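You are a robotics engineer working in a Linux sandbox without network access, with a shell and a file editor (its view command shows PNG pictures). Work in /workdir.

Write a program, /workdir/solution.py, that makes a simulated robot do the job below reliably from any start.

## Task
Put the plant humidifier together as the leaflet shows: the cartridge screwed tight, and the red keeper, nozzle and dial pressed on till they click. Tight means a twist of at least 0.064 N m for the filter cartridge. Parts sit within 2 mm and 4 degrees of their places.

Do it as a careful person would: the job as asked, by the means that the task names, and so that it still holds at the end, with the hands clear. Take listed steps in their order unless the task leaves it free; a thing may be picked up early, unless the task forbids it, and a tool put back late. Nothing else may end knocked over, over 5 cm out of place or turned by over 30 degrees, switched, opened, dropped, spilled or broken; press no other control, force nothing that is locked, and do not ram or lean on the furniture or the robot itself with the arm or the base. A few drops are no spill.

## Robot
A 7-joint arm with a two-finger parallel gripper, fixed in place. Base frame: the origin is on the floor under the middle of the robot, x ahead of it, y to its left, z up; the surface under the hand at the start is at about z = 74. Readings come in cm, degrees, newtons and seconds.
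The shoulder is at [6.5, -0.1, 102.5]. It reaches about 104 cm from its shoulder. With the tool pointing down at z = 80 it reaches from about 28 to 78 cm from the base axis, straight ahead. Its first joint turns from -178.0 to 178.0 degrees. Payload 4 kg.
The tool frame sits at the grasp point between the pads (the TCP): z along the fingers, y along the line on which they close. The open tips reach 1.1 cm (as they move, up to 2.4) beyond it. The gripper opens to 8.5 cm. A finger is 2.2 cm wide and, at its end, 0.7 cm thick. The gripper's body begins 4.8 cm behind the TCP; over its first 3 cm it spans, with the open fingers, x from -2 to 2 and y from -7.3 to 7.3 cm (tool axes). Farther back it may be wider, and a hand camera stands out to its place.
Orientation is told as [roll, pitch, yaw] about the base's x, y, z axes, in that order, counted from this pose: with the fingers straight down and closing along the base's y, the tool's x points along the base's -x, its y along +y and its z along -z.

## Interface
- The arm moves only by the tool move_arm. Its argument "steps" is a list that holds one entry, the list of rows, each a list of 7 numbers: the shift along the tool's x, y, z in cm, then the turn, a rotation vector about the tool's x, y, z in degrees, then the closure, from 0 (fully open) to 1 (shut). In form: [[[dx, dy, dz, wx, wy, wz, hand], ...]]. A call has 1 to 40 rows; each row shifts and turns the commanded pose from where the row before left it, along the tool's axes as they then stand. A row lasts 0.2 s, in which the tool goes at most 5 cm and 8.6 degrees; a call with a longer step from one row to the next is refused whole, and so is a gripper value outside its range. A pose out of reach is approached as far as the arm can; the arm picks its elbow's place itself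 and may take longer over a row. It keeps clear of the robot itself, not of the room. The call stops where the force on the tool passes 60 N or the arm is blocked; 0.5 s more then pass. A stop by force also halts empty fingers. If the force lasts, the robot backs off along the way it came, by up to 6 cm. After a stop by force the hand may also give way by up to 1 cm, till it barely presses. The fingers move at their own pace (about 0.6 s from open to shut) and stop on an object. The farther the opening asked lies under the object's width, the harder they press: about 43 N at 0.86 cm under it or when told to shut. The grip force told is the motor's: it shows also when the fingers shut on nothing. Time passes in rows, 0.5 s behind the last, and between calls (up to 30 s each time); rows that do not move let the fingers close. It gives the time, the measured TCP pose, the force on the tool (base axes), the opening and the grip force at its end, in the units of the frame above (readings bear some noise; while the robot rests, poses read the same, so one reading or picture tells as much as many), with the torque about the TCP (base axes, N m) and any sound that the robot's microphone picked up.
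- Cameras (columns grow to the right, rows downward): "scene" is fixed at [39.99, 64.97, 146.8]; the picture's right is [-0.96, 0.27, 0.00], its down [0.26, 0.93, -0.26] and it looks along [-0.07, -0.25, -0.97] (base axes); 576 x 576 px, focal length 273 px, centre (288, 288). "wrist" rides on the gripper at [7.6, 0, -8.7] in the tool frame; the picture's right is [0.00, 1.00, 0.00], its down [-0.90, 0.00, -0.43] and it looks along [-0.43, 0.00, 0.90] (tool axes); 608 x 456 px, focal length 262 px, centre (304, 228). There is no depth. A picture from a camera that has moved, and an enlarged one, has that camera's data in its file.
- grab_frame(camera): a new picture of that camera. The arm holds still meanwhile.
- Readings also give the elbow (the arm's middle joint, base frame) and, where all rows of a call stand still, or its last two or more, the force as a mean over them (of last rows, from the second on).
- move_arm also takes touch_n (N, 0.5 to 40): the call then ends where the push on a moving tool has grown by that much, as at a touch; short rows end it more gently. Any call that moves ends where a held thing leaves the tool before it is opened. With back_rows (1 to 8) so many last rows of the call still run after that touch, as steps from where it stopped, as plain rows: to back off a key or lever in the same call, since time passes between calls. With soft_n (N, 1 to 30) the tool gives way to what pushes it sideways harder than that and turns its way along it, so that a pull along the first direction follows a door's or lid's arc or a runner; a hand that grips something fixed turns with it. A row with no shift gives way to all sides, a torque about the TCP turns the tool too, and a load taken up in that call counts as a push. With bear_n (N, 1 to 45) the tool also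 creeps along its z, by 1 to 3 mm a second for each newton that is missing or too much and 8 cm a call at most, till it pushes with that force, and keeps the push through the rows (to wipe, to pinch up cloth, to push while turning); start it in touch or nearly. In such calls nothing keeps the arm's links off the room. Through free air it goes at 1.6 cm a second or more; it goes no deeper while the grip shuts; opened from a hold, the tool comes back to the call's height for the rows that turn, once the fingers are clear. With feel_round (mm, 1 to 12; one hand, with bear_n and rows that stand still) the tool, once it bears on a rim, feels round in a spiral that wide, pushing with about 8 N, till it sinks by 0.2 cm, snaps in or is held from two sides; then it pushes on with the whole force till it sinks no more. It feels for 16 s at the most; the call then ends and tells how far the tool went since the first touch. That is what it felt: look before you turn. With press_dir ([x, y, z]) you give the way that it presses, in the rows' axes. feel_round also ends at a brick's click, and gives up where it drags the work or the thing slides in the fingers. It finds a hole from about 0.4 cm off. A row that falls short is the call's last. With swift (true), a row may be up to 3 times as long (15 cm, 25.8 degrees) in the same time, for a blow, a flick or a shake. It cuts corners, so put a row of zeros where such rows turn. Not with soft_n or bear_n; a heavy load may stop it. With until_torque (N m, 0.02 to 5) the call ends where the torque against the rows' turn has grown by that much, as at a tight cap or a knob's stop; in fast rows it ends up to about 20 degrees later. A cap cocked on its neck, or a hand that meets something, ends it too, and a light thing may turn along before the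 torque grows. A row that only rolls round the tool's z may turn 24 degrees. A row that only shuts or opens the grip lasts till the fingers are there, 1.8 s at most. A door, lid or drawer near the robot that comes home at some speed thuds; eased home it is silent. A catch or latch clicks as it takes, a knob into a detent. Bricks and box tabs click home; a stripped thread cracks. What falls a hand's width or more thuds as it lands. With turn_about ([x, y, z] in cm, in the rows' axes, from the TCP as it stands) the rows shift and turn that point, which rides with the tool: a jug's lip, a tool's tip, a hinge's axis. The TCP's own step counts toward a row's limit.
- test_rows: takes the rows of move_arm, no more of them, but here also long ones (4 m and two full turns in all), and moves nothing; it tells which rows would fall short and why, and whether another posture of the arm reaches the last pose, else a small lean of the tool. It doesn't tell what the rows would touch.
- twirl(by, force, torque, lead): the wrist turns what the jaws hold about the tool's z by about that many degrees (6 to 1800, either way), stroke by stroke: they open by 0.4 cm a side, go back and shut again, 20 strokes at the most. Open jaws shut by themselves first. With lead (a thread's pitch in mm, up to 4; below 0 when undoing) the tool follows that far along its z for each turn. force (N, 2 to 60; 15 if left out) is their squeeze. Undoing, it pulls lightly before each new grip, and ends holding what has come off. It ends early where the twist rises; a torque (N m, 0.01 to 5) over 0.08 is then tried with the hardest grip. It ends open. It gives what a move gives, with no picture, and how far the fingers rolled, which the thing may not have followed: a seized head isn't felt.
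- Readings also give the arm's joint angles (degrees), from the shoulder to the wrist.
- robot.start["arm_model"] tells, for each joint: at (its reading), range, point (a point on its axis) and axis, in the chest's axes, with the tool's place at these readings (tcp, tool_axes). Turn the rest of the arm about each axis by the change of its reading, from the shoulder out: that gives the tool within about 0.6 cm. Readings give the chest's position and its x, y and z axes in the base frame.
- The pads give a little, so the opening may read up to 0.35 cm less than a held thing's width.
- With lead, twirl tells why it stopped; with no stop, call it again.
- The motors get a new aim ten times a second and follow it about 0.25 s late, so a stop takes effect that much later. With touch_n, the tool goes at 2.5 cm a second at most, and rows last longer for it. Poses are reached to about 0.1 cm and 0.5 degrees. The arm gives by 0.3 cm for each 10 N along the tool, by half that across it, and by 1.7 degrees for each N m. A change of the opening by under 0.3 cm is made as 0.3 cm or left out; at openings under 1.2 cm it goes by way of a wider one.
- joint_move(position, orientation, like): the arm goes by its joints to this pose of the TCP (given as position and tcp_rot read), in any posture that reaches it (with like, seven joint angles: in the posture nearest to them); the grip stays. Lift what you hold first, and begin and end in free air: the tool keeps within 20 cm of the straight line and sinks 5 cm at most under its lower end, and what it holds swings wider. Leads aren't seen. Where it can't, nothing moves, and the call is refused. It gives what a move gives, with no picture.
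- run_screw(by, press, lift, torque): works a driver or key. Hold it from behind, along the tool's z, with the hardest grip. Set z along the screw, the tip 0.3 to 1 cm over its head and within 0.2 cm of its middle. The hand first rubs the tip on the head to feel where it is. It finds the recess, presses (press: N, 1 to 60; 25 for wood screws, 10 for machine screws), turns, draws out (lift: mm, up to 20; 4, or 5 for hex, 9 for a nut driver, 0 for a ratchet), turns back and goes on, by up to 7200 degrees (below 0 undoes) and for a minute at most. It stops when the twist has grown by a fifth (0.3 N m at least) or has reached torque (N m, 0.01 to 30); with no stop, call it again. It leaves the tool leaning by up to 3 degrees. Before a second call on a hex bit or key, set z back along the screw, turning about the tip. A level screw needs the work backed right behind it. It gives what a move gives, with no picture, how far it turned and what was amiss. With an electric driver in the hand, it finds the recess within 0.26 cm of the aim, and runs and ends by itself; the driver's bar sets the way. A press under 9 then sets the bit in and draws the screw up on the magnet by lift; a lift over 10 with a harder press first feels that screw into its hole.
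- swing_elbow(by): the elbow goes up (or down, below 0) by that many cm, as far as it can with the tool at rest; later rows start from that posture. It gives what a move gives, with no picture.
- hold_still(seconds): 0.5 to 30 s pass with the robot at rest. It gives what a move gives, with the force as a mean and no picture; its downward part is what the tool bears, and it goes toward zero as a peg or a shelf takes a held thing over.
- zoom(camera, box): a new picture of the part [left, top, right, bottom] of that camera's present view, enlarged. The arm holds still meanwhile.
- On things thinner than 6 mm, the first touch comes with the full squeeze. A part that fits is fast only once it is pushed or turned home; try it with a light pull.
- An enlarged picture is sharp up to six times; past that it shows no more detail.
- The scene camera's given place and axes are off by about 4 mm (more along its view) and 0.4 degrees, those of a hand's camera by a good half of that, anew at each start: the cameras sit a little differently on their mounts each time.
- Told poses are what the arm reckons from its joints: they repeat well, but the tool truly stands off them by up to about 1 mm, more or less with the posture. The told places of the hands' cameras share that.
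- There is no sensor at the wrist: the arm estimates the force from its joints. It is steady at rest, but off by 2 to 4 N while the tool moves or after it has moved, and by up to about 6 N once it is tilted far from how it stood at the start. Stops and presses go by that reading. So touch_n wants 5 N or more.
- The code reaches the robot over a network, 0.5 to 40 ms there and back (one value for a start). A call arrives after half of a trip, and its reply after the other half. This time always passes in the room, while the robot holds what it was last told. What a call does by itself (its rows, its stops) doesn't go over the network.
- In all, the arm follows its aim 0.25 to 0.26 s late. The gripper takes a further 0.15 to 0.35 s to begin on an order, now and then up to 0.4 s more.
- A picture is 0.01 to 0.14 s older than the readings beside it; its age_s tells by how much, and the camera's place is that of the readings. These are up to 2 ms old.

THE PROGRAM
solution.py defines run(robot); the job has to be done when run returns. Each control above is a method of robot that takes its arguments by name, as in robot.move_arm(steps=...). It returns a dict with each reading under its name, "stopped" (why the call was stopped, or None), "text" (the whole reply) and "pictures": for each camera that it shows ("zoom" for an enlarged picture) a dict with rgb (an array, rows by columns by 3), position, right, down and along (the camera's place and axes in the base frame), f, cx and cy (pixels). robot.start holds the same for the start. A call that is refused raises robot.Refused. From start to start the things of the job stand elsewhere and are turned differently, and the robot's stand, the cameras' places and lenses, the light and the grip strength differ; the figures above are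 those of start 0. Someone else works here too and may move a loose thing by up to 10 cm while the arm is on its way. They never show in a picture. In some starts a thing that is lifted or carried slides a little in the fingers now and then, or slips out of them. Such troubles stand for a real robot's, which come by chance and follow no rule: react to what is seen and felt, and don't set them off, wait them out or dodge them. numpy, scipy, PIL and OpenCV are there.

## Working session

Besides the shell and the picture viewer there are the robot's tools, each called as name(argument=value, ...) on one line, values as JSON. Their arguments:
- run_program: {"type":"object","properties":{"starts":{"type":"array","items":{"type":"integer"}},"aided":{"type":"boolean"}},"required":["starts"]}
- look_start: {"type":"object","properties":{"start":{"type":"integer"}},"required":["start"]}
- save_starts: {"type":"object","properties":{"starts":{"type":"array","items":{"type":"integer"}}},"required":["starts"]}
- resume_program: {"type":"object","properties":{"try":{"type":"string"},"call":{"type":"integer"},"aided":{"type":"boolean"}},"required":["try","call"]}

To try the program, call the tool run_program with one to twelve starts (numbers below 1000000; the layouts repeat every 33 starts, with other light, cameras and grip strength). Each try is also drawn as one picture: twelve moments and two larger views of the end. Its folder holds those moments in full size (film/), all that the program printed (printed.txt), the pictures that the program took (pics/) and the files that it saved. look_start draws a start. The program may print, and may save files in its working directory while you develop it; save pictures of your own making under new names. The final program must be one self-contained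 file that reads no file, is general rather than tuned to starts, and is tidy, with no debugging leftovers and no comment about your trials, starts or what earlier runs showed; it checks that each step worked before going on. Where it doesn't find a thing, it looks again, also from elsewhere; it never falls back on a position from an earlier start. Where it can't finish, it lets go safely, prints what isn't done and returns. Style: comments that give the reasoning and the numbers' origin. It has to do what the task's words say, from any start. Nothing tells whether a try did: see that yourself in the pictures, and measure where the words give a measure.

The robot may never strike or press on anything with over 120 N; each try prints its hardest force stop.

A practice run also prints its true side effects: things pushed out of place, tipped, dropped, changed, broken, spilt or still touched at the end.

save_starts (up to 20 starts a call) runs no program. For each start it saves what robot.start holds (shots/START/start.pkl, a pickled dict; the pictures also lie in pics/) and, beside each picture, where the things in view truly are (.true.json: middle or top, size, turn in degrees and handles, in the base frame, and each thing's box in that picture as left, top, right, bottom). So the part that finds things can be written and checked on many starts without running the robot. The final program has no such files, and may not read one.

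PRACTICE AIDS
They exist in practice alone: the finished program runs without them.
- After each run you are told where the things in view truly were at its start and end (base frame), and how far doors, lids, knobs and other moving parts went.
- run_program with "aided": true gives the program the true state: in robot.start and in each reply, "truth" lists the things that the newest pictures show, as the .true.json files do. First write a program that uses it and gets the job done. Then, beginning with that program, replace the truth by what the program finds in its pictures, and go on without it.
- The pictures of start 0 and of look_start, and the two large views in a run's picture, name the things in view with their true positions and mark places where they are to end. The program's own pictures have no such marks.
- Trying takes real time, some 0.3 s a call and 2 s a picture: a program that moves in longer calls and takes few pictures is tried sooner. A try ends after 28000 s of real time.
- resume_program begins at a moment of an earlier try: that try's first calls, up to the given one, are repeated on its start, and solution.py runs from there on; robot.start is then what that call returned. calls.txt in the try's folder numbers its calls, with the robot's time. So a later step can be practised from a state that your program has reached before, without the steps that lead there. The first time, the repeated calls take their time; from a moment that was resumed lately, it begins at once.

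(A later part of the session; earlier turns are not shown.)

View /workdir/v/a.png

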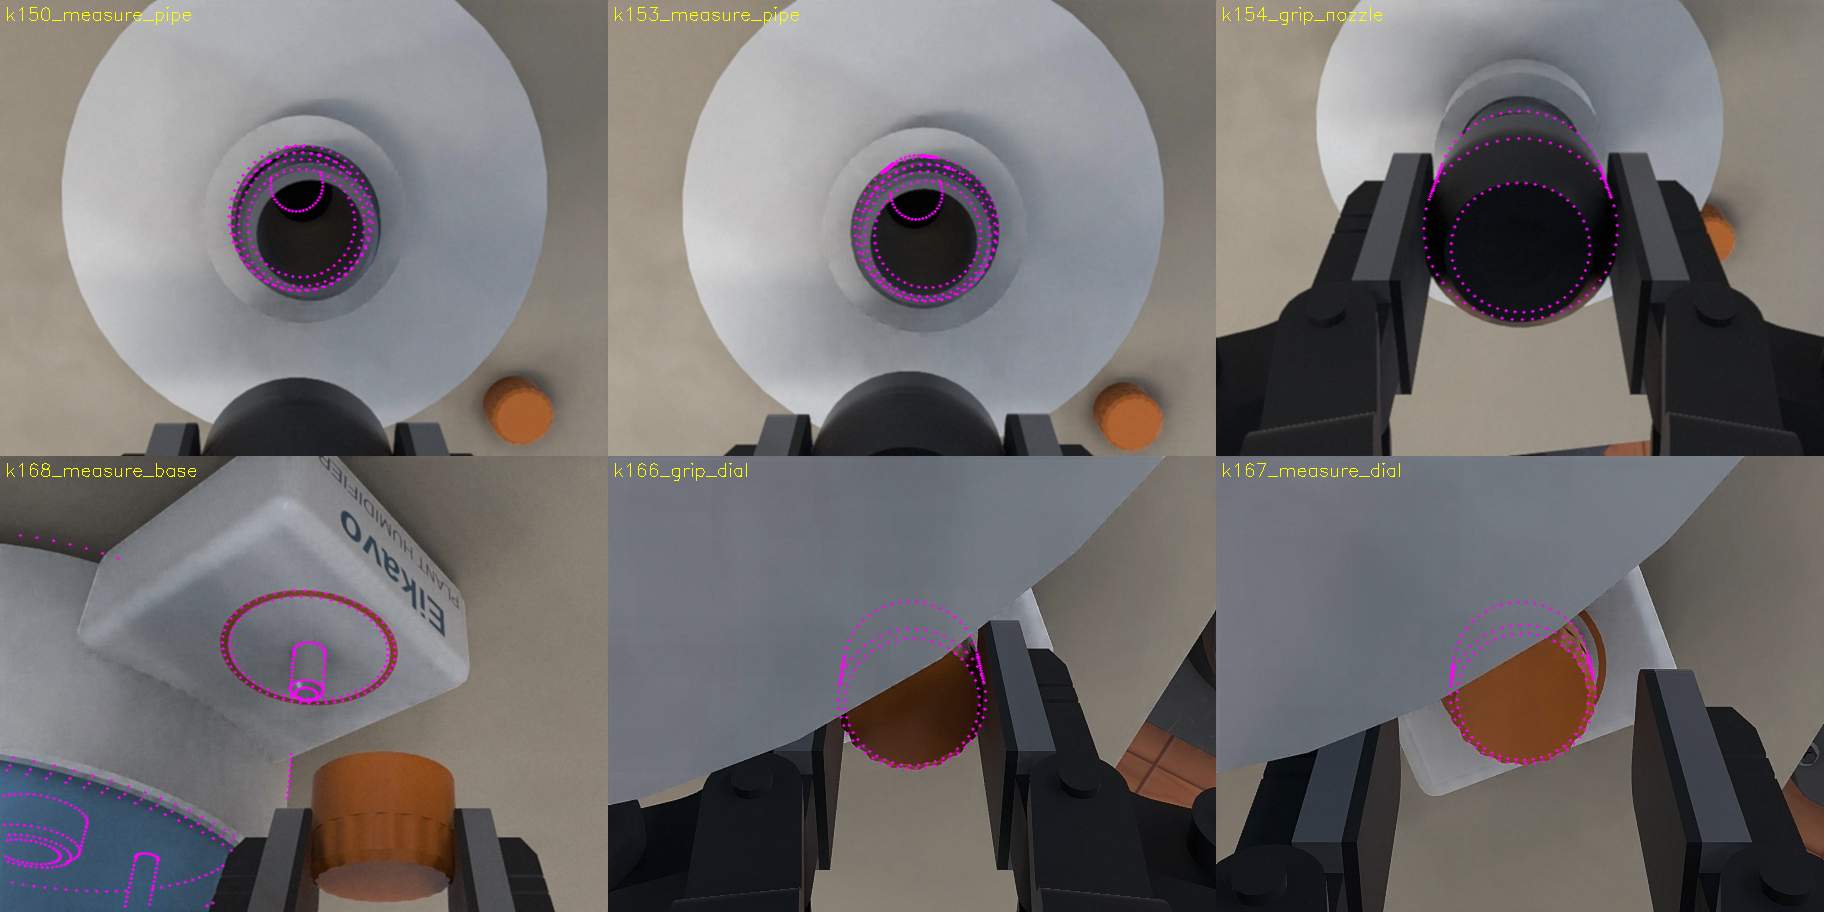

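```bash
cd /workdir; ls; ls dev src; wc -l src/*; cat dev/build.sh; cat src/00_header.py src/10_geometry.py src/20_parts.py
```

```text
__pycache__
dev
pics
runs
shots
solution.py
src
start0
t1.py
v
dev:
build.sh
cal0.pkl
devtools.py
dims.pkl
e1.py
e2.py
e3.py
e4.py
e5.py
e6.py
e7.py
e8.py
e9.py
g1.py
g2.py
g3.py
geo.py
lg.sh
lib0.py
lint.py
m1.py
m2.py
m3.py
m4.py
m5.py
m6.py
m7.py
m8.py
mont.py
off.py
show.py
show2.py
src_v1
sub.py
t_at.py
t_box.py
t_col.py
t_det.py
t_dims.py
t_fit.py
t_fit2.py
t_grip.py
t_hand.py
t_ik.py
t_meas.py
t_mount.py
t_plan.py
t_s.py
t_slide.py
tr.py

src:
00_header.py
10_geometry.py
20_parts.py
30_vision.py
40_finding.py
50_arm.py
60_bench.py
70_scout.py
80_fitter.py
    9 src/00_header.py
  238 src/10_geometry.py
  199 src/20_parts.py
  220 src/30_vision.py
  168 src/40_finding.py
  137 src/50_arm.py
  387 src/60_bench.py
  307 src/70_scout.py
  316 src/80_fitter.py
 1981 total
#!/bin/bash
# build.sh [experiment.py]  -> dev build;  build.sh final -> clean build
cd /workdir
if [ "$1" = final ]; then cat src/*.py | grep -v '#DEV' > solution.py; else cat src/*.py dev/devtools.py ${1:+dev/$1} > solution.py; fi
python3 dev/lint.py $1
"""Puts the plant humidifier together in the leaflet's order.

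The parts are found by their colours in the wrist camera's pictures and then measured by
fitting their known outlines to enlarged pictures. The job goes in rounds: look over the
bench, plan the next move for the first part that is not done, make it, and check it. So
a part that was moved, or that slid or slipped out of the fingers, is simply met again
in the next round.
"""

import re
from collections import Counter, namedtuple
from contextlib import contextmanager, suppress
from functools import cached_property, lru_cache
from itertools import product

import cv2
import numpy as np
from scipy import ndimage
from scipy.spatial.transform import Rotation

# --------------------------------------------------------------------------
# Poses and the arm's reach. Lengths are in cm, angles in degrees. A pose is
# (point, matrix whose columns are the axes), in the base frame.
# --------------------------------------------------------------------------

X, Y, Z = np.eye(3)
ROT_ZERO = np.diag([-1.0, 1.0, -1.0])    # the tool's axes where tcp_rot reads 0
SHOULDER = np.array([6.0, 0.0, 102.5])   # this and the lengths: from arm_model
UPPER_ARM, FOREARM, WRIST_TO_TCP = 42.1, 31.4, 31.0
STRETCH = 72.0                           # 1.5 short of straight, where the arm is singular


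class Trouble(Exception):
    """Something did not work; the text says what."""


def norm(v):
    return np.linalg.norm(v, axis=-1)


def unit(v):
    return v / np.maximum(norm(v), 1e-9)[..., None]


def wrap(angle):
    return (angle + 180.0) % 360.0 - 180.0


def azimuth(v):
    return np.degrees(np.arctan2(v[1], v[0]))


def level(angle):
    """The horizontal unit vector with that azimuth."""
    return np.array([np.cos(np.radians(angle)), np.sin(np.radians(angle)), 0.0])


def turn(vector):
    """The rotation matrix of a rotation vector in degrees."""
    return cv2.Rodrigues(np.radians(np.asarray(vector, float)))[0]


def turn_between(start, end):
    """The rotation vector that takes start to end, in start's own axes."""
    return Rotation.from_matrix(start.T @ end).as_rotvec(degrees=True)


def compose(outer, inner):
    return outer[0] + outer[1] @ inner[0], outer[1] @ inner[1]


def relative(outer, pose):
    """The pose in the frame of outer."""
    return (pose[0] - outer[0]) @ outer[1], outer[1].T @ pose[1]


def raised(pose, height):
    return pose[0] + height * Z, pose[1]


def angle_between(a, b):
    return np.degrees(np.arccos(np.clip(unit(a) @ unit(b), -1.0, 1.0)))


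def axes_along(axis):
    """Some right-handed axes whose z is the given one."""
    x = unit(np.cross(Y if abs(axis[1]) < 0.9 else X, axis))
    return np.column_stack([x, np.cross(axis, x), axis])


def upright_or_flat(axes):
    """The axes, turned so that their z is exactly vertical or level."""
    z = axes[:, 2]
    rest = np.sign(z[2]) * Z if abs(z[2]) > 0.7 else unit(z * [1, 1, 0])
    return turn(unit(np.cross(z, rest)) * angle_between(z, rest)) @ axes


def hand_axes(heading, tilt):
    """Tool axes with a level closing line and the camera's side towards heading.

    With a positive tilt the fingers point that way too and the camera rises.
    """
    return turn(Z * heading) @ np.diag([1.0, -1.0, -1.0]) @ turn(Y * tilt)


def heading_and_tilt(axes):
    heading = azimuth(axes[:, 1]) + 90.0
    return heading, np.degrees(np.arctan2(axes[:, 2] @ level(heading), -axes[2, 2]))


def outward(point):
    """The azimuth of a point as seen from the shoulder."""
    return azimuth(point - SHOULDER)


def reach(points):
    """The level distance of points from the shoulder."""
    return norm((points - SHOULDER)[..., :2])


def posture(point, axes, slack=0.0):
    """Joint angles for a pose with the elbow on top, or None if it is out of reach.

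    The wrist is kept bent one way: through straight it would flip, and wind its joints up.
    Goals keep a margin to all limits, and the ways to them may use a share of it as slack.
    """
    to_wrist = point - WRIST_TO_TCP * axes[:, 2] - SHOULDER
    span = norm(to_wrist)
    # Nearer than 27 the elbow meets its 145 degree limit; over the base, joint 1 spins.
    if not 28.0 - slack < span < STRETCH + 0.5 * slack or norm(to_wrist[:2]) < 17.0 - 2 * slack:
        return None
    bend = 180.0 - np.degrees(np.arccos(
        (UPPER_ARM ** 2 + FOREARM ** 2 - span ** 2) / (2 * UPPER_ARM * FOREARM)))
    lean = angle_between(to_wrist, Z) - np.degrees(np.arccos(
        (UPPER_ARM ** 2 + span ** 2 - FOREARM ** 2) / (2 * UPPER_ARM * span)))
    swing = azimuth(to_wrist)
    wrist = (turn(Z * swing) @ turn(Y * (lean + bend))).T @ axes
    roll, pitch = azimuth(wrist[:, 2]), angle_between(wrist[:, 2], Z)
    spin = wrap(azimuth(((turn(Z * roll) @ turn(Y * pitch)).T @ wrist)[:, 0]) + 180.0)
    # The limits are 175, 117 and 175.
    if max(abs(roll) - 125.0, 20.0 - pitch, pitch - 108.0, abs(spin) - 150.0) > 7.0 * slack:
        return None
    return np.array([swing, lean, 0.0, bend, -roll, pitch, -spin])


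def pose_of(joints):
    """The pose that has that posture."""
    swing, lean, _, bend, roll, pitch, spin = joints
    upper = turn(Z * swing) @ turn(Y * lean)
    fore = upper @ turn(Y * bend)
    axes = fore @ turn(-Z * roll) @ turn(Y * pitch) @ turn(Z * (180.0 - spin))
    return SHOULDER + (UPPER_ARM * upper + FOREARM * fore + WRIST_TO_TCP * axes)[:, 2], axes


def strain(joints):
    """A cost from 0 to about 1 for postures near a limit or a singularity."""
    _, _, _, bend, roll, pitch, spin = np.abs(joints)
    return (max(0.0, abs(bend - 85.0) - 40.0) / 50.0 + max(0.0, abs(pitch - 65.0) - 30.0) / 50.0
            + max(0.0, roll - 45.0) / 150.0 + (spin / 200.0) ** 2)


def poses_along(start, end, step, step_angle):
    """Poses on the straight way after start up to end, no more than the given steps apart."""
    shift, twist = end[0] - start[0], turn_between(start[1], end[1])
    count = max(1, int(np.ceil(max(norm(shift) / step, norm(twist) / step_angle))))
    return [(start[0] + share * shift, start[1] @ turn(share * twist))
            for share in np.linspace(0.0, 1.0, count + 1)[1:]]


def swing_along(start, end, step, step_angle):
    """The same on the way on which all joints turn evenly, and so stay within their limits."""
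    joints = posture(*start, 1.0), posture(*end, 1.0)
    probe = [pose_of(between) for between in np.linspace(*joints, 5)]
    count = max(len(poses_along(a, b, step / 4, step_angle / 4)) for a, b in zip(probe, probe[1:]))
    return [pose_of(between) for between in np.linspace(*joints, count + 1)[1:]]


def within_reach(pose):
    """The pose, shifted towards or from the shoulder as far as the arm needs; None if that fails."""
    away = level(outward(pose[0]))
    for shift in sorted(np.arange(-30.0, 20.0, 0.5), key=abs):
        if posture(pose[0] + shift * away, pose[1], 1.0) is not None:
            return pose[0] + shift * away, pose[1]
    return None


# --------------------------------------------------------------------------
# The hand's shape, as balls (x, y, z, radius) in the tool frame. The figures
# are from the robot's description and from pictures of the hand.
# --------------------------------------------------------------------------

WIDEST = 8.5
CAMERA_AT = np.array([7.58, 0.0, -8.85])
CAMERA_PITCH = 25.5                      # so with this tilt the camera looks straight down
CAMERA_AXES = np.column_stack([Y, turn(-Y * CAMERA_PITCH) @ -X, turn(-Y * CAMERA_PITCH) @ Z])


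def tip_reach(opening):
    """How far the tips stand beyond the TCP: they swing on links 5.7 long."""
    return 1.1 + 0.95 * (np.sqrt(5.68 ** 2 - (opening / 2 - 0.54) ** 2) - 4.3)


@lru_cache(maxsize=None)
def hand_balls(opening):
    inner, tip = opening / 2, tip_reach(opening)
    knuckle = (5.6 + 0.08 * opening, -6.5 - 0.29 * opening)
    bars = []    # (x, from (y, z), to (y, z), radius, number of balls)
    for x in (-0.77, -0.26, 0.26, 0.77):
        bars.append((x, (inner + 0.33, tip - 0.33), (inner + 0.33, tip - 3.6), 0.35, 6))
    for x in (-1, 1):
        bars += [(0.4 * x, (inner + 0.9, tip - 1.1), (inner + 0.9, tip - 4.0), 0.45, 4),
                 (1.35 * x, (inner + 0.7, tip - 4.6), (1.3, -8.0), 0.65, 5),
                 (0.8 * x, (inner + 2.5, tip - 5.1), knuckle, 0.8, 6)]
    bars += [(0.0, (inner + 1.3, tip - 4.7), (inner + 2.0, tip - 5.0), 0.75, 2)]
    bars += [(0.0, (0.8, -6.4), (2.8, -8.3), 1.75, 3),         # palm
             (-4.4, (1.1, -9.0), (1.1, -11.4), 1.3, 3),        # box opposite the camera
             (6.3, (1.2, -15.6), (3.2, -15.6), 2.1, 2)]        # housing behind the camera
    half = np.array([[x, y, z, radius] for x, a, b, radius, count in bars
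                     for y, z in np.linspace(a, b, count)])
    middle = [[8.1, 0, -9.9, 2.2], [5.0, 0, -12.0, 1.0], [0, 0, -13.0, 4.0]]    # camera, coupling
    middle += [[0, 0, z, 4.8] for z in (-17.0, -21.0, -26.0, -31.0)]            # wrist
    return np.vstack([half, half * [1, -1, 1, 1], middle])


def placed(balls, pose):
    return np.column_stack([pose[0] + balls[:, :3] @ pose[1].T, balls[:, 3]])


# --------------------------------------------------------------------------
# Obstacles: each gives the distance from points to it, below 0 inside.
# --------------------------------------------------------------------------

def block(middle, half_sizes):
    def distance(points):
        excess = np.abs(points - middle) - half_sizes
        return norm(np.maximum(excess, 0.0)) + np.minimum(excess.max(axis=-1), 0.0)
    return distance


def distance_to(region):
    """The same for the cells of a grid, counted in cells."""
    return ndimage.distance_transform_edt(~region) - ndimage.distance_transform_edt(region)


def clearance(balls, obstacles):
    return min((float(np.min(distance(balls[:, :3]) - balls[:, 3])) for distance in obstacles),
               default=np.inf)


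# --------------------------------------------------------------------------
# The kit. Every part is turned about its own z, with z = 0 at its foot. The
# outlines (radius, height) were measured in pictures of the parts.
# --------------------------------------------------------------------------

def circle(radius, z, count):
    return np.array([radius * level(a) + z * Z for a in np.linspace(0, 360, int(count), False)])


class Solid:
    """A solid of revolution; marks are further circles that show on its surface."""

    CELL = 0.02

    def __init__(self, outline, marks=(), at=(0.0, 0.0, 0.0)):
        self.outline, self.at = np.array(outline, float), np.array(at, float)
        self.circles = [c for c in (*outline, *marks) if c[0] > 0]
        self.radius, self.height = self.outline.max(axis=0)
        self.corner = np.array([-self.radius, self.outline[:, 1].min()]) - 1.0
        size = (np.array([self.radius, self.height]) + 1.0 - self.corner) / self.CELL
        filled = np.zeros(size[::-1].astype(int) + 1, np.uint8)
        for side in (1, -1):
            corners = np.rint((self.outline * [side, 1] - self.corner) / self.CELL)
            cv2.fillPoly(filled, [corners.astype(np.int32)], 1)
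        self.field = self.CELL * distance_to(filled > 0)

    def distance(self, points):
        points = points - self.at
        cell = (np.stack([norm(points[..., :2]), points[..., 2]], -1) - self.corner) / self.CELL
        known = np.clip(cell, 0, np.array(self.field.shape[::-1]) - 1)
        index = np.rint(known).astype(int)
        return self.field[index[..., 1], index[..., 0]] + self.CELL * norm(cell - known)

    def filling(self, count):
        """Points in the material, from its outer half."""
        spread = np.random.default_rng(0).uniform([-1, -1, 0], 1, (100 * count, 3))
        points = spread * [self.radius, self.radius, self.height]
        points = points[self.distance(self.at + points) < -0.12]
        radii = norm(points[:, :2])
        return self.at + points[radii > max(np.median(radii), radii.max() - 0.6)][:count]

    def edges(self, eye):
        """Points and tangents of the circles, and of the flanks as seen from the eye."""
        points = [p for r, z in self.circles for p in circle(r, z, 16 + 22 * np.sqrt(r) + 8 * r)]
        tangents = list(unit(np.cross(Z, points)))
        eye = eye - self.at
        for (r0, z0), (r1, z1) in zip(self.outline, self.outline[1:]):
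            if z1 - z0 < 0.4:
                continue
            grazing = (r0 + (r1 - r0) / (z1 - z0) * (eye[2] - z0)) / max(norm(eye[:2]), 1e-6)
            if abs(grazing) >= 1:
                continue
            for side in (-1, 1):
                ray = level(azimuth(eye) + side * np.degrees(np.arccos(grazing)))
                ends = np.array([r0 * ray + z0 * Z, r1 * ray + z1 * Z])
                count = int(4 + 5 * (z1 - z0))
                points += list(np.linspace(*ends, count + 2)[1:-1])
                tangents += [unit(ends[1] - ends[0])] * count
        return np.array(points) + self.at, np.array(tangents)


class Part:
    """A part's shape and what is known of it."""

    def __init__(self, name, colour, solids, waist, tips_at, boxes=()):
        self.name, self.colour, self.solids, self.boxes = name, colour, solids, boxes
        self.waist, self.tips_at = waist, tips_at    # gripped at this width, down to this height
        self.radius, self.height = solids[0].radius, solids[0].height
        self.core = solids[0].filling(80)
        self.halo = np.vstack([circle(self.radius + 0.7, share * self.height, 20)
                               for share in (0.0, 0.3, 0.7, 1.0)])
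        self.balls = self.lining()
        self.pose = None         # None while it is lost or in the hand
        self.last_seen = None    # where to begin looking for it then
        self.tumbled = False     # it may lie any way up
        self.host, self.seated, self.done = None, False, False
        self.rise = 0.0          # its foot's height over the table in the end

    def goes_on(self, host, place, depth, entered, fastening, drop=0.0):
        self.host, self.place, self.rise = host, place, host.rise + place[2]
        self.depth, self.entered, self.fastening, self.drop = depth, entered, fastening, drop

    def lining(self):
        """Balls that line the part's outside, in its own frame."""
        balls = []
        for solid in self.solids:
            size = min(0.5, solid.radius)
            low = solid.outline[:, 1].min()
            for z in np.linspace(low + size, solid.height - size, 2 + int(solid.height / 2.5)):
                ring = solid.at + circle(solid.radius - size, z, 4 + 4 * solid.radius)
                balls += [[*point, size] for point in ring]
        for middle, half_sizes in self.boxes:
            balls += [[*(middle + (half_sizes - 0.5) * signs), 0.5]
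                      for signs in product((-1, 0, 1), repeat=3)]
        return np.array(balls)

    def obstacle(self, pose=None):
        foot, axes = pose or self.pose
        pieces = [solid.distance for solid in self.solids] + [block(*box) for box in self.boxes]
        return lambda points: np.min([piece((points - foot) @ axes) for piece in pieces], axis=0)

    def edges(self, pose, eye):
        """Edge points and tangents in the part's own frame."""
        found = [solid.edges((eye - pose[0]) @ pose[1]) for solid in self.solids]
        return np.vstack([f[0] for f in found]), np.vstack([f[1] for f in found])

    def point(self, local):
        return self.pose[0] + self.pose[1] @ np.asarray(local, float)

    def centred(self, middle, axes):
        """The pose with those axes that has the part's middle there."""
        return middle - axes[:, 2] * self.height / 2, axes

    @property
    def seat(self):
        return self.host.point(self.place)

    @property
    def mouth(self):
        return self.seat + self.depth * Z

    @property
    def bottom(self):
        """The point of the surface under its middle."""
        return self.middle - Z * (self.radius if self.lying else self.height / 2)

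    @property
    def middle(self):
        return self.point(Z * self.height / 2)

    @property
    def axis(self):
        return self.pose[1][:, 2]

    @property
    def lying(self):
        return abs(self.axis[2]) < 0.5


# Places in the base's frame, whose x points at the control box.
FLOOR, LEDGE, BOX_TOP = 3.4, 4.4, 2.7
POST = np.array([0.0, -3.2, 0.0])
STUD = np.array([0.0, 3.2, 0.0])
SPINDLE = np.array([8.9, 0.0, 0.0])
CONTROL_BOX = np.array([[8.2, 0.0, BOX_TOP / 2], [2.6, 2.6, BOX_TOP / 2]])    # middle, half sizes


def make_kit():
    """The parts by name, in the leaflet's order."""
    base = Part("base", "white", [
        Solid([(0, 0), (6, 0), (6, 5.17), (5.92, 5.29), (5.72, 5.29), (5.54, 5.07), (5.54, LEDGE),
               (5, LEDGE), (5, FLOOR), (1.1, FLOOR), (1.1, 4.19), (0.94, 4.37), (0, 4.37)],
              marks=[(0.7, 4.38)]),
        Solid([(0, FLOOR), (0.3, FLOOR), (0.3, 5.2), (0.24, 5.2), (0.24, 5.9), (0.13, 6), (0, 6)],
              at=POST),
        Solid([(0, FLOOR), (0.41, FLOOR), (0.41, 4.19), (0.31, 4.36), (0, 4.36)], at=STUD),
        Solid([(0, BOX_TOP), (0.3, BOX_TOP), (0.3, 3.6), (0.2, 3.7), (0, 3.7)],
              marks=[(1.5, BOX_TOP), (1.64, BOX_TOP)], at=SPINDLE)], 2.2, 3.65, [CONTROL_BOX])
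    ring = Part("float ring", "yellow", [Solid(
        [(0.5, 0), (1.1, 0), (1.1, 1.4), (0.5, 1.4), (0.38, 1.28), (0.38, 0.12)])], 2.2, 0.4)
    keeper = Part("keeper", "red", [Solid(
        [(0.35, 0), (0.7, 0), (0.7, 1.3), (0.6, 1.4), (0, 1.4), (0, 0.9), (0.25, 0.9),
         (0.25, 0.1)])], 1.4, 0.35)
    cartridge = Part("cartridge", "teal", [Solid(
        [(0.57, 0), (1.25, 0), (1.25, 1.35), (1.29, 1.35), (1.29, 3.08), (1.17, 3.2), (0, 3.2),
         (0, 1.1), (0.42, 1.1), (0.42, 0.15)])], 2.6, 2.15)
    tank = Part("tank", "blue", [Solid(
        [(1.45, 2.6), (5.1, 2.6), (5.1, 0), (5.5, 0), (5.5, 10), (5.22, 10), (5.09, 9.85),
         (5.09, 3), (1.77, 3), (1.77, 10), (1.57, 10), (1.45, 9.85)])], 3.55, 7.8)
    pipe = Part("pipe", "grey", [Solid(
        [(0.97, 0), (1.38, 0), (1.38, 14.1), (1.25, 14.1), (1.25, 14.88), (1.14, 15),
         (0.97, 15)])], 2.76, 11.8)
    lid = Part("lid", "white", [Solid(
        [(1.48, 0.7), (4.8, 0.7), (4.8, 0), (5.05, 0), (5.05, 0.7), (5.5, 0.7), (5.5, 1.1),
         (2.1, 1.1), (2.1, 2.8), (1.48, 2.8)])], 4.2, 1.4)
    nozzle = Part("nozzle", "black", [Solid(
        [(1.4, 0), (1.7, 0), (1.7, 2), (1.15, 2.7), (0, 2.7), (0, 1), (1.27, 1),
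         (1.27, 0.12)])], 3.4, 0.4)
    dial = Part("dial", "orange", [Solid(
        [(0.42, 0), (1.3, 0), (1.26, 1.68), (1.14, 1.8), (0, 1.8), (0, 1.1), (0.31, 1.1),
         (0.31, 0.1)])], 2.6, 0.4)

    # What each part goes on, where its foot ends up in that part's frame, how far above
    # that it first meets it, under what height it has surely gone in, and how it is
    # fastened. The fingers have no room between the base's boss and ledge, so the ring
    # slides down the last bit of its post by itself.
    ring.goes_on(base, POST + FLOOR * Z, 2.6, 1.3, "laid", drop=0.8)
    keeper.goes_on(base, POST + 5.2 * Z, 0.8, 0.5, "pressed")
    cartridge.goes_on(base, STUD + FLOOR * Z, 1.0, 0.65, "screwed")
    tank.goes_on(base, LEDGE * Z, 0.9, 0.3, "laid")
    pipe.goes_on(tank, (FLOOR - LEDGE) * Z, 11.0, 0.4, "laid")
    lid.goes_on(pipe, 10.3 * Z, 4.0, 0.3, "laid")
    nozzle.goes_on(pipe, 14.1 * Z, 0.9, 0.75, "pressed")
    dial.goes_on(base, SPINDLE + 2.85 * Z, 0.85, 0.55, "pressed")
    cartridge.tumbled = True    # the leaflet's other parts stand; this one comes on its side
    return {part.name: part
            for part in (base, ring, keeper, cartridge, tank, pipe, lid, nozzle, dial)}
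```

```bash
cd /workdir; cat src/30_vision.py
```

```text
# --------------------------------------------------------------------------
# Pictures, and fitting a part's edges to them
# --------------------------------------------------------------------------

def sample(image, pixels):
    """The image's values at pixel coordinates (a grid of them); 0 outside the image."""
    pixels = np.clip(pixels - 0.5, -9, 9999).astype(np.float32)
    return cv2.remap(image, pixels[..., 0], pixels[..., 1], cv2.INTER_LINEAR)


def hidden(points, eye, obstacles, depth=0.05):
    """Which points lie behind an obstacle, found by stepping along their rays."""
    steps = np.concatenate([np.arange(0.1, 2.0, 0.1), np.arange(2.0, 18.0, 0.3)])
    steps = steps[steps < norm(points - eye).min()]
    probes = points[:, None] + unit(eye - points)[:, None] * steps[:, None]
    blocked = np.zeros(len(points), bool)
    for distance in obstacles:
        blocked |= (distance(probes) < -depth).any(axis=1)
    return blocked


class View:
    """A camera's pose and lens, with its picture and the hand's balls as they stood then."""

    def __init__(self, picture, camera, hand=None):
        self.rgb, self.f = picture.get("rgb"), picture["f"]
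        self.centre = np.array([picture["cx"], picture["cy"]])
        self.size = 2 * self.centre if self.rgb is None else np.array(self.rgb.shape[1::-1])
        self.camera, self.eye, self.hand = camera, camera[0], hand
        self.smooth, self.edginess = lru_cache()(self.smooth), lru_cache()(self.edginess)

    def project(self, points):
        local = (points - self.eye) @ self.camera[1]
        return self.centre + self.f * local[..., :2] / np.maximum(local[..., 2:], 1e-3)

    def rays(self, pixels):
        flat = (np.asarray(pixels, float) - self.centre) / self.f
        return np.concatenate([flat, np.ones_like(flat[..., :1])], -1) @ self.camera[1].T

    def on_level(self, pixels, z):
        """Where the rays through the pixels meet the height z."""
        rays = self.rays(pixels)
        return self.eye + rays * (z - self.eye[2]) / np.minimum(rays[..., 2:], -1e-3)

    def scale(self, point):
        """Pixels per cm at that point."""
        return self.f / np.maximum((point - self.eye) @ self.camera[1][:, 2], 1.0)

    def framed(self, points, margin=4):
        pixels = self.project(points)
        return np.all((pixels > margin) & (pixels < self.size - margin), axis=-1)

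    def behind_hand(self, points):
        rays, centres, radii = unit(points - self.eye), self.hand[:, :3] - self.eye, self.hand[:, 3]
        along = rays @ centres.T
        hit = (norm(centres) ** 2 - along ** 2 < radii ** 2) & (along > 0)
        hit &= (along < norm(points - self.eye)[:, None]) & (norm(centres) > radii + 0.5)
        return hit.any(axis=1)

    def shows(self, points, obstacles):
        """Which of the points are in plain sight, and near enough to be made out."""
        seen = self.framed(points) & ~self.behind_hand(points) & (norm(points - self.eye) < 70.0)
        if seen.any():
            seen[seen] = ~hidden(points[seen], self.eye, obstacles)
        return seen

    def smooth(self, blur):
        return cv2.GaussianBlur(self.rgb.astype(np.float32), (0, 0), blur)

    def edginess(self, pitch):
        """The products xx, xy and yy of the relative change over so many pixels."""
        image = self.smooth(0.7 * pitch)
        gain = (pitch / 8 / (image.mean(axis=2) + 25))[..., None]
        gx, gy = cv2.Sobel(image, -1, 1, 0) * gain, cv2.Sobel(image, -1, 0, 1) * gain
        return np.dstack([(gx * gx).sum(2), (gx * gy).sum(2), (gy * gy).sum(2)])

    def on_edges(self, points, tangents, pitch):
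        """How well the points lie on edges that run their way; strong ones count as clear ones."""
        pixels = self.project(points)
        tx, ty = np.moveaxis(unit(self.project(points + 0.01 * tangents) - pixels), -1, 0)
        xx, xy, yy = np.moveaxis(sample(self.edginess(pitch), pixels), -1, 0)
        across = xx * ty * ty - 2 * xy * tx * ty + yy * tx * tx
        return (across ** 2 / (xx + yy + 1e-9) / (across + 0.04 ** 2)) ** 2

    @cached_property
    def grain(self):
        """The usual change from one pixel to the next where there is no edge."""
        return np.median(norm(np.diff(self.smooth(1.0)[::4], axis=1)))

    @cached_property
    def tones(self):
        """Each pixel's log red/green, log blue/green and log brightness.

        Light and colour cast only add a constant to these.
        """
        red, green, blue = np.moveaxis(np.log(self.smooth(1.0) + 8), -1, 0)
        return np.dstack([red - green, blue - green, (red + green + blue) / 3])

    @cached_property
    def past_hand(self):
        """The pixels that the hand leaves free."""
        width, height = self.size
        grid = np.stack(np.meshgrid(np.arange(2, width, 4), np.arange(2, height, 4)), -1)
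        covered = self.behind_hand(self.eye + 50 * self.rays(grid.reshape(-1, 2)))
        covered = cv2.dilate(covered.reshape(grid.shape[:2]).astype(np.uint8), np.ones((3, 3)))
        return cv2.resize(covered, (width, height), interpolation=cv2.INTER_NEAREST) == 0


class Outline:
    """The edges of a part that a view should show, and their matches in the picture."""

    def __init__(self, view, part, pose, obstacles):
        self.view = view
        points, tangents = part.edges(pose, view.eye)
        world = pose[0] + points @ pose[1].T
        seen = view.shows(world, [part.obstacle(pose), *obstacles])
        self.points, self.tangents = points[seen], tangents[seen]
        # The silhouette always shows; an edge between two faces does only in the right light.
        hull = cv2.convexHull(view.project(world).astype(np.float32))
        inside = [cv2.pointPolygonTest(hull, tuple(pixel), True) for pixel in self.pixels(pose)]
        self.outer = np.array(inside) < 0.02 * view.scale(pose[0])
        self.importance = np.where(self.outer, 3.0, 1.0)
        self.image = view.smooth(1.0)

    def pixels(self, pose):
        return self.view.project(pose[0] + self.points @ pose[1].T)

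    def normals(self, pose):
        ahead = self.view.project(pose[0] + (self.points + 0.01 * self.tangents) @ pose[1].T)
        return unit(ahead - self.pixels(pose))[:, ::-1] * [1, -1]

    def search(self, pose, ways, span):
        """The pose, shifted by up to span along two ways, that lies best on the picture's edges."""
        scale = self.view.scale(pose[0] + pose[1] @ self.points.mean(axis=0))
        pitch = max(2, round(span * scale / 22))
        steps = np.arange(-span, span + 1e-6, pitch / scale)
        shifts = np.stack(np.meshgrid(steps, steps), -1).reshape(-1, 2) @ ways
        some = slice(None, None, 1 + len(self.points) // 250)
        points = pose[0] + self.points[some] @ pose[1].T + shifts[:, None]
        score = self.view.on_edges(points, self.tangents[some] @ pose[1].T, pitch)
        return pose[0] + shifts[np.argmax(score @ self.importance[some])], pose[1]

    def match(self, pose, window):
        """For each point, find the edge across it within so many pixels."""
        offsets = np.arange(-window - 1.0, window + 1.1, 0.5)
        pixels, self.normal = self.pixels(pose), self.normals(pose)
        strips = sample(self.image, pixels[:, None] + offsets[:, None] * self.normal[:, None])
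        slope = norm(strips[:, 2:] - strips[:, :-2])
        left, mid, right = slope[:, :-2], slope[:, 1:-1], slope[:, 2:]
        offsets = offsets[2:-2]
        # A clear edge changes the brightness by 2 % a pixel, and stands out of the grain.
        clear = np.hypot(0.02 * np.sqrt(self.importance) * (strips.mean(axis=(1, 2)) + 25),
                         2.5 * self.view.grain)[:, None]
        strength = np.where((mid >= left) & (mid > right), mid ** 2 / (mid ** 2 + clear ** 2), 0.0)
        nearest = np.argmax(strength * np.exp(-(offsets / window) ** 2), axis=1)
        best = np.arange(len(pixels)), nearest
        bend = np.minimum((left - 2 * mid + right)[best], -1e-9)
        offset = offsets[nearest] + np.clip(0.25 * (left - right)[best] / bend, -0.5, 0.5)
        self.found, self.weight = pixels + offset[:, None] * self.normal, strength[best]

    def misses(self, pose):
        return np.sum((self.pixels(pose) - self.found) * self.normal, axis=1)

    def refine(self, pose, ways, pivot):
        """The pose, moved in the given ways (shift and turn), that lies on the picture's edges."""
        def moved(amounts):
            shift, spin = np.split(amounts @ ways, 2)
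            return pivot + shift + turn(spin) @ (pose[0] - pivot), turn(spin) @ pose[1]

        amounts, prior = np.zeros(len(ways)), np.eye(len(ways))
        for window in (7.0, 7.0, 6.0, 5.0, 4.0, 3.0, 3.0, 2.5):
            self.match(moved(amounts), window)
            miss = self.misses(moved(amounts))
            slope = np.column_stack([self.misses(moved(amounts + 0.01 * way)) - miss
                                     for way in prior]) / 0.01
            # Neighbouring points err together, so some ten of them count as one reading.
            weight = 0.1 * self.weight / (1 + (2.5 * miss / window) ** 2) ** 2
            amounts -= np.linalg.solve(slope.T @ (weight[:, None] * slope) + prior,
                                       slope.T @ (weight * miss) + amounts)
        return moved(amounts)

    def hits(self, pose):
        """For each point, how clear an edge lies on it, from 0 to 1.

        The picture is good to 1.5 pixels, and the outlines to 0.035 cm.
        """
        self.match(pose, 3.0)
        slack = np.maximum(1.5, 0.035 * self.view.scale(pose[0] + self.points @ pose[1].T))
        return self.weight * (np.abs(self.misses(pose)) < slack)


class Fit:
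    """The pose near a guess at which a part's edges match a view.

    shifts and turns are the ways in which it may move, each as long as the move to be
    expected. The first two shifts are searched over the span before refining. support
    is the share of its edges that the picture shows; evidence weighs different guesses.
    """

    def __init__(self, view, part, guess, shifts, turns=(), span=0.0, obstacles=()):
        self.pose, self.support, self.evidence = guess, 0.0, -np.inf
        outline = Outline(view, part, guess, obstacles)
        if span and len(outline.points) >= 20:
            self.pose = outline.search(guess, unit(np.array(shifts[:2])), span)
            outline = Outline(view, part, self.pose, obstacles)
        if len(outline.points) < 20:
            return
        ways = np.array([[*s, 0, 0, 0] for s in shifts] + [[0, 0, 0, *t] for t in turns], float)
        pivot = self.pose[0] + self.pose[1] @ outline.points.mean(axis=0)
        self.pose = outline.refine(self.pose, ways, pivot)
        hits = outline.hits(self.pose)
        self.support = float(np.average(hits, weights=outline.importance))
        # Each hit counts against what lies midway between chance and a right outline.
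        self.evidence = float((hits - np.where(outline.outer, 0.5, 0.25)) @ outline.importance)


def likeliest(fits):
    return max(fits, key=lambda fit: fit.evidence)
```

```bash
cd /workdir; cat src/40_finding.py src/50_arm.py
```

```text
# --------------------------------------------------------------------------
# Finding things by their colours
# --------------------------------------------------------------------------

# The middle and spread of each colour's tones, less the table's, as the parts show them.
COLOURS = {"white": ((-0.06, 0.12, 0.15), (0.08, 0.075, 0.6)),
           "grey": ((-0.08, 0.16, -0.55), (0.12, 0.11, 0.4)),
           "black": ((-0.06, 0.14, -1.3), (0.22, 0.22, 0.75)),
           "yellow": ((0.07, -0.95, -0.3), (0.2, 0.55, 1.1)),
           "red": ((0.85, 0.03, -0.55), (0.5, 0.25, 1.1)),
           "teal": ((-0.95, 0.16, -0.5), (0.47, 0.2, 1.0)),
           "blue": ((-0.48, 0.35, -0.5), (0.27, 0.19, 1.1)),
           "orange": ((0.47, -0.55, -0.3), (0.24, 0.32, 1.0)),
           "table": ((0.0, 0.0, -0.1), (0.06, 0.075, 0.7))}


def table_tone(view, known):
    """The table's tones in a wide view, or the known ones if it shows too little of it."""
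    tones = view.tones[view.past_hand]
    if known is None:
        # The table is the warmest pale colour to fill 4 % of the view: wood is above 0.4.
        warmth = tones[:, 0] - tones[:, 1]
        pale = (np.abs(tones[:, 0] + 0.6 * tones[:, 1]) < 0.08) & (tones[:, 2] > 4.2)
        bands = [pale & (np.abs(warmth - w) < 0.02) for w in np.arange(0.36, 0.04, -0.02)]
        known = next((np.median(tones[b], axis=0) for b in bands if b.mean() > 0.04), None)
    for _ in range(3 if known is not None else 0):
        near = norm((tones - known) / [0.05, 0.05, 0.5]) < 1
        if near.mean() > 0.04:
            known = np.median(tones[near], axis=0)
    return known


def coloured(view, colour, tone):
    """An image that is 1 where the view shows the colour."""
    middle, spread = COLOURS[colour]
    return ((norm((view.tones - tone - middle) / spread) < 1) & view.past_hand).astype(np.float32)


def showing(view, part, pose, tone, obstacles):
    """The shares of a part's body at which the view shows its colour, and bare table."""
    points = pose[0] + part.core @ pose[1].T
    seen, pixels = view.shows(points, obstacles), view.project(points[None])
    return [float(np.mean(seen * sample(coloured(view, colour, tone), pixels)))
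            for colour in (part.colour, "table")]


def attitudes(part, step):
    """The ways a part may rest: its axes, and its middle's height over the surface."""
    ways = [(np.eye(3), part.height / 2)]
    if part.tumbled and part.radius < WIDEST / 2:
        ways.append((turn(180 * X), part.height / 2))
        ways += [(axes_along(level(a)), part.radius) for a in range(0, 360, step)]
    return ways


def sightings(view, part, tone, surface, amid):
    """Likely poses of a part on a surface, best first.

    They have its colour inside and not round them, and there some of the colour amid.
    """
    mask, backdrop = coloured(view, part.colour, tone), coloured(view, amid, tone)

    def likeness(feet, axes, halo):
        inside, around, behind = (
            sample(image, view.project(feet[:, None] + points @ axes.T)).mean(axis=1)
            for image, points in ((mask, part.core), (mask, halo), (backdrop, halo)))
        return np.where((inside > 0.55) & (behind > 0.15), inside - around, 0.0)

    stride = max(1, int(min(part.radius, 2.0) * view.f / (view.eye[2] - surface) / 4))
    seeds = ndimage.maximum_filter(mask[::stride, ::stride], 5)    # its middle may be a hole
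    pixels = np.argwhere(seeds)[:32000, ::-1] * stride + 0.5       # as many as remap takes
    rough = []
    for axes, height in attitudes(part, 15 if part.height > 5 else 45) if len(pixels) else []:
        middles = view.on_level(pixels, surface + height)
        score = likeness(part.centred(middles, axes)[0], axes, part.halo)
        rough += [(score[i], middles[i], axes) for i in np.flatnonzero(score > 0.25)]
    places = []
    for _, middle, axes in sorted(rough, key=lambda entry: -entry[0]):
        if all(norm(middle - other) > max(part.radius, part.height / 2) for other, _ in places):
            places.append((middle, axes))

    # Seen at a slant the part covers some of its halo; without that it is placed more sharply.
    steps = np.linspace(-1, 1, 21) * (0.5 + 0.15 * max(part.height, 2 * part.radius))
    shifts = np.array([[x, y, 0.0] for x in steps for y in steps])
    found = []
    for place in places[:12]:
        pose = part.centred(*place)
        rim = cv2.convexHull(view.project(placed(part.balls, pose)[:, :3]).astype(np.float32))
        beyond = [-cv2.pointPolygonTest(rim, tuple(pixel), True) / view.scale(place[0])
                  for pixel in view.project(pose[0] + part.halo @ pose[1].T)]
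        score = likeness(pose[0] + shifts, pose[1], part.halo[beyond >= np.percentile(beyond, 60)])
        found.append((score.max(), pose[0] + shifts[score >= score.max() - 0.02].mean(axis=0),
                      pose[1]))
    return [entry[1:] for entry in sorted(found, key=lambda entry: -entry[0]) if entry[0] > 0.55]


def box_heading(view, foot):
    """The base's axes from its control box's sides and printed ring; None if they do not show.

    The bowl is round, so a fit of the whole base would hardly feel a wrong heading.
    """
    ring = circle(1.57, BOX_TOP, 40)
    sides = [np.linspace([6.2, y, 2.4], [10.5, y, 2.4], 14) for y in (-2.6, 2.6)]
    options = np.array([turn(Z * a) for a in np.arange(0.0, 360.0, 0.75)])
    points, tangents = (np.vstack(pieces) @ options.transpose(0, 2, 1) for pieces in
                        ([SPINDLE + ring, *sides], [unit(np.cross(Z, ring)), *[X] * 28]))
    free = sample(view.past_hand.astype(np.float32), view.project(foot + points))
    score = np.sum(free * view.on_edges(foot + points, tangents, 3), axis=1)
    return options[np.argmax(score)] if score.max() > 17 else None    # a quarter of the points


class Ground:
    """A map of the table: where it is bare, and what else stands on it."""

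    CELL, REACH = 0.5, 120.0

    def __init__(self, views, parts, top):
        self.top = top
        steps = np.arange(-self.REACH, self.REACH, self.CELL)
        cells = np.stack([*np.meshgrid(steps, steps), np.full((len(steps),) * 2, top)], -1)
        bare, pale, dark = np.zeros((3, len(steps), len(steps)), bool)
        for view, tone in views:
            free = view.past_hand.astype(np.uint8)
            for part in parts:    # with 1.5 to spare for their shadows and the light they throw
                balls = placed(part.balls, part.pose)[:, :3]
                hull = cv2.convexHull(view.project(balls).astype(np.int32))
                cv2.fillConvexPoly(free, hull, 0)
                cv2.polylines(free, [hull], True, 0, int(4.0 * view.scale(part.middle)))
            pixels = view.project(cells)
            seen = sample(free.astype(np.float32), pixels) > 0.99
            table = sample(coloured(view, "table", tone), pixels) > 0.5
            red, blue, light = np.moveaxis(sample(view.tones, pixels) - tone, -1, 0)
            other = seen & ~table & (red - blue < 0.1)    # floor and wood are warmer than the table
            bare |= seen & table
            pale |= other & (light > -0.35)
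            dark |= other
        patches, _ = ndimage.label(ndimage.binary_opening(bare, iterations=2))
        largest = patches == 1 + np.argmax(np.bincount(patches.ravel(), minlength=2)[1:])
        for part in parts:
            largest |= norm((cells - part.middle)[..., :2]) < part.radius + 0.5
        table = np.zeros(bare.shape, np.uint8)
        cv2.fillConvexPoly(table, cv2.convexHull(np.argwhere(largest)[:, ::-1]), 1)
        # Dark things beyond the table's edge are on the floor; pale ones may be a leaflet.
        taken = ndimage.binary_opening(~bare & (pale | dark & (table > 0)), iterations=1)
        taken = ndimage.binary_fill_holes(taken)
        self.to_clutter = self.CELL * distance_to(taken)
        self.to_border = self.CELL * distance_to(taken | (table == 0))

    def lookup(self, field, points):
        cell = np.clip(np.rint((points[..., :2] + self.REACH) / self.CELL), 0, len(field) - 1)
        return field[cell[..., 1].astype(int), cell[..., 0].astype(int)]

    def room(self, points):
        """How far the bare table reaches round the points; below 0 off it."""
        return self.lookup(self.to_border, points)

    def distance(self, points):
        """The clutter as an obstacle.

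        Pictures give no heights, so each patch is taken for the worst there is: a 5 cm
        wall, and behind it a leaflet that leans back by 33 degrees and is 27 cm high.
        """
        aside, height = self.lookup(self.to_clutter, points), points[..., 2] - self.top
        lean = np.radians(33)
        return np.maximum.reduce([aside, (height - 5) * np.sin(lean) + aside * np.cos(lean),
                                  height - 27])


# --------------------------------------------------------------------------
# The robot
# --------------------------------------------------------------------------

TOUCH = 7.0    # N; a touch that is sought. The reading is off by up to 4 while the arm moves.
BUMP = 11.0    # N; a touch that should not be


class Arm:
    """The robot's controls in terms of poses, with its latest readings."""

    def __init__(self, robot):
        self.robot = robot
        self.mount = (CAMERA_AT, CAMERA_AXES)    # the wrist camera in the tool frame
        self.lens = {k: robot.start["pictures"]["wrist"][k] for k in ("f", "cx", "cy")}
        self.clicked = False
        self.note(robot.start)
        self.asked, self.unloaded = self.width, self.force

    def note(self, reply):
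        self.reply, self.width = reply, reply["grip_width"]
        self.force = np.array(reply["ft_force"])
        axes = Rotation.from_euler("xyz", reply["tcp_rot"], degrees=True).as_matrix() @ ROT_ZERO
        self.pose = np.array(reply["position"]), axes
        self.clicked |= bool(re.search(r"heard:.*(snap|click)", reply["text"]))
        log_reply(reply)  #DEV

    def call(self, control, **arguments):
        """Run a control; gives the reason if it was stopped."""
        log_call(control, arguments)  #DEV
        try:
            self.note(getattr(self.robot, control)(**arguments))
        except self.robot.Refused as refusal:
            raise Trouble(f"{control} was refused: {refusal}") from refusal
        return self.reply["stopped"]

    def follow(self, poses, **options):
        """Move through the poses, one row each unless that is too long, and let the arm settle."""
        poses = [pose for a, b in zip([self.pose, *poses], poses) for pose in poses_along(a, b, 4.5, 8.0)]
        closure = float(np.clip(1.0 - self.asked / WIDEST, 0.0, 1.0))
        rows = [[*map(float, relative(a, b)[0]), *map(float, turn_between(a[1], b[1])), closure]
                for a, b in zip([self.pose, *poses], poses)]
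        stopped = None
        while rows and not stopped:
            stopped, rows = self.call("move_arm", steps=[rows[:40]], **options), rows[40:]
        self.call("hold_still", seconds=0.7)    # it creeps for about half a second
        return stopped

    def shift(self, by, step=1.0, **options):
        """Move straight, by so much a row."""
        end = self.pose[0] + by, self.pose[1]
        return self.follow(poses_along(self.pose, end, step, 1.0), **options)

    def trim(self, goal, within, lever=np.zeros(3)):
        """Steer onto a pose close by, judged at a point of the tool; joints stick by 0.1 cm."""
        for gain in (1.0, 1.0, 0.7, 0.7, 0.5):
            point, axes = self.pose[0] + self.pose[1] @ lever, self.pose[1]
            miss, twist = goal[0] + goal[1] @ lever - point, turn_between(axes, goal[1])
            if norm(miss * [1, 1, 0.5]) < within and norm(twist * [1, 1, 0.3]) < 0.5:
                break
            axes = axes @ turn(gain * twist * (norm(twist) > 0.3))
            aim = point + gain * miss - axes @ lever, axes
            if self.follow(poses_along(self.pose, aim, 0.8, 3.0), touch_n=BUMP):
                break

    def tare(self):
        """Take the present force reading for none: it depends on the posture."""
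        self.unloaded = self.force

    @property
    def load(self):
        """How hard the tool presses down."""
        return (self.force - self.unloaded)[2]

    def bear(self, load):
        """Move as far as the arm's springiness needs for it to press straight down that hard.

        The tool yields a little every way, and more about the shoulder and the elbow.
        """
        more = self.force - self.unloaded - load * Z
        levers = self.pose[0] - SHOULDER, self.pose[0] - self.reply["elbow"]
        self.shift(0.03 * more + 1e-5 * sum(np.cross(np.cross(r, more), r) for r in levers), 0.15)

    def unwind(self):
        """Roll the last joint back from its stop, the hand being in free air."""
        roll = self.reply["joint angles"][6] - np.clip(self.reply["joint angles"][6], -90, 90)
        if roll:
            self.follow([(self.pose[0], self.pose[1] @ turn(Z * roll))])

    def jaws(self, opening):
        opening = float(np.clip(opening, 0.0, WIDEST))
        if abs(opening - self.asked) > 0.05:
            self.asked = opening
            self.follow([self.pose])

    def raise_elbow(self):
        """The elbow wanders sideways in long moves; the plans count on its being on top."""
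        if abs(self.reply["joint angles"][2]) > 20.0:
            self.call("swing_elbow", by=30.0)
            self.call("hold_still", seconds=0.7)

    def straighten(self):
        """Joints 1 and 3 also wind against each other, which only a move by the joints undoes."""
        joints = posture(*self.pose, 1.0)
        if joints is not None and abs(self.reply["joint angles"][2]) > 20.0:
            with suppress(Trouble):
                self.call("joint_move", position=self.reply["position"],
                          orientation=self.reply["tcp_rot"], like=joints.tolist())
                self.call("hold_still", seconds=0.7)
                say('  straightened', self.reply['joint angles'])  #DEV

    def view(self, picture, pose=None):
        pose = pose or self.pose
        return View(picture, compose(pose, self.mount), placed(hand_balls(self.width), pose))

    def snap(self):
        """The wrist camera's whole picture."""
        reply = self.robot.grab_frame(camera="wrist")
        note_truth(reply)  #DEV
        return self.view(reply["pictures"]["wrist"])

    def close_up(self, points, margin):
        """An enlarged wrist picture that shows the points with a margin in cm round them."""
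        lens = self.view(self.lens)
        points = np.atleast_2d(points)[:, :3]
        pixels, size = lens.project(points), lens.size
        need = np.ptp(pixels, axis=0) / 2 + margin * lens.scale(points.mean(axis=0))
        # Sharp up to six times; over 55 pixels a cm would show only the parts' flutes.
        least = max(1 / 6, lens.scale(points.mean(axis=0)) / 55.0)
        half = size / 2 * min(1.0, max((2 * need / size).max(), least))
        middle = np.clip((pixels.min(axis=0) + pixels.max(axis=0)) / 2, half, size - half)
        box = [int(round(v)) for v in (*(middle - half), *(middle + half))]
        reply = self.robot.zoom(camera="wrist", box=box)
        note_truth(reply)  #DEV
        return self.view(reply["pictures"]["zoom"])
```

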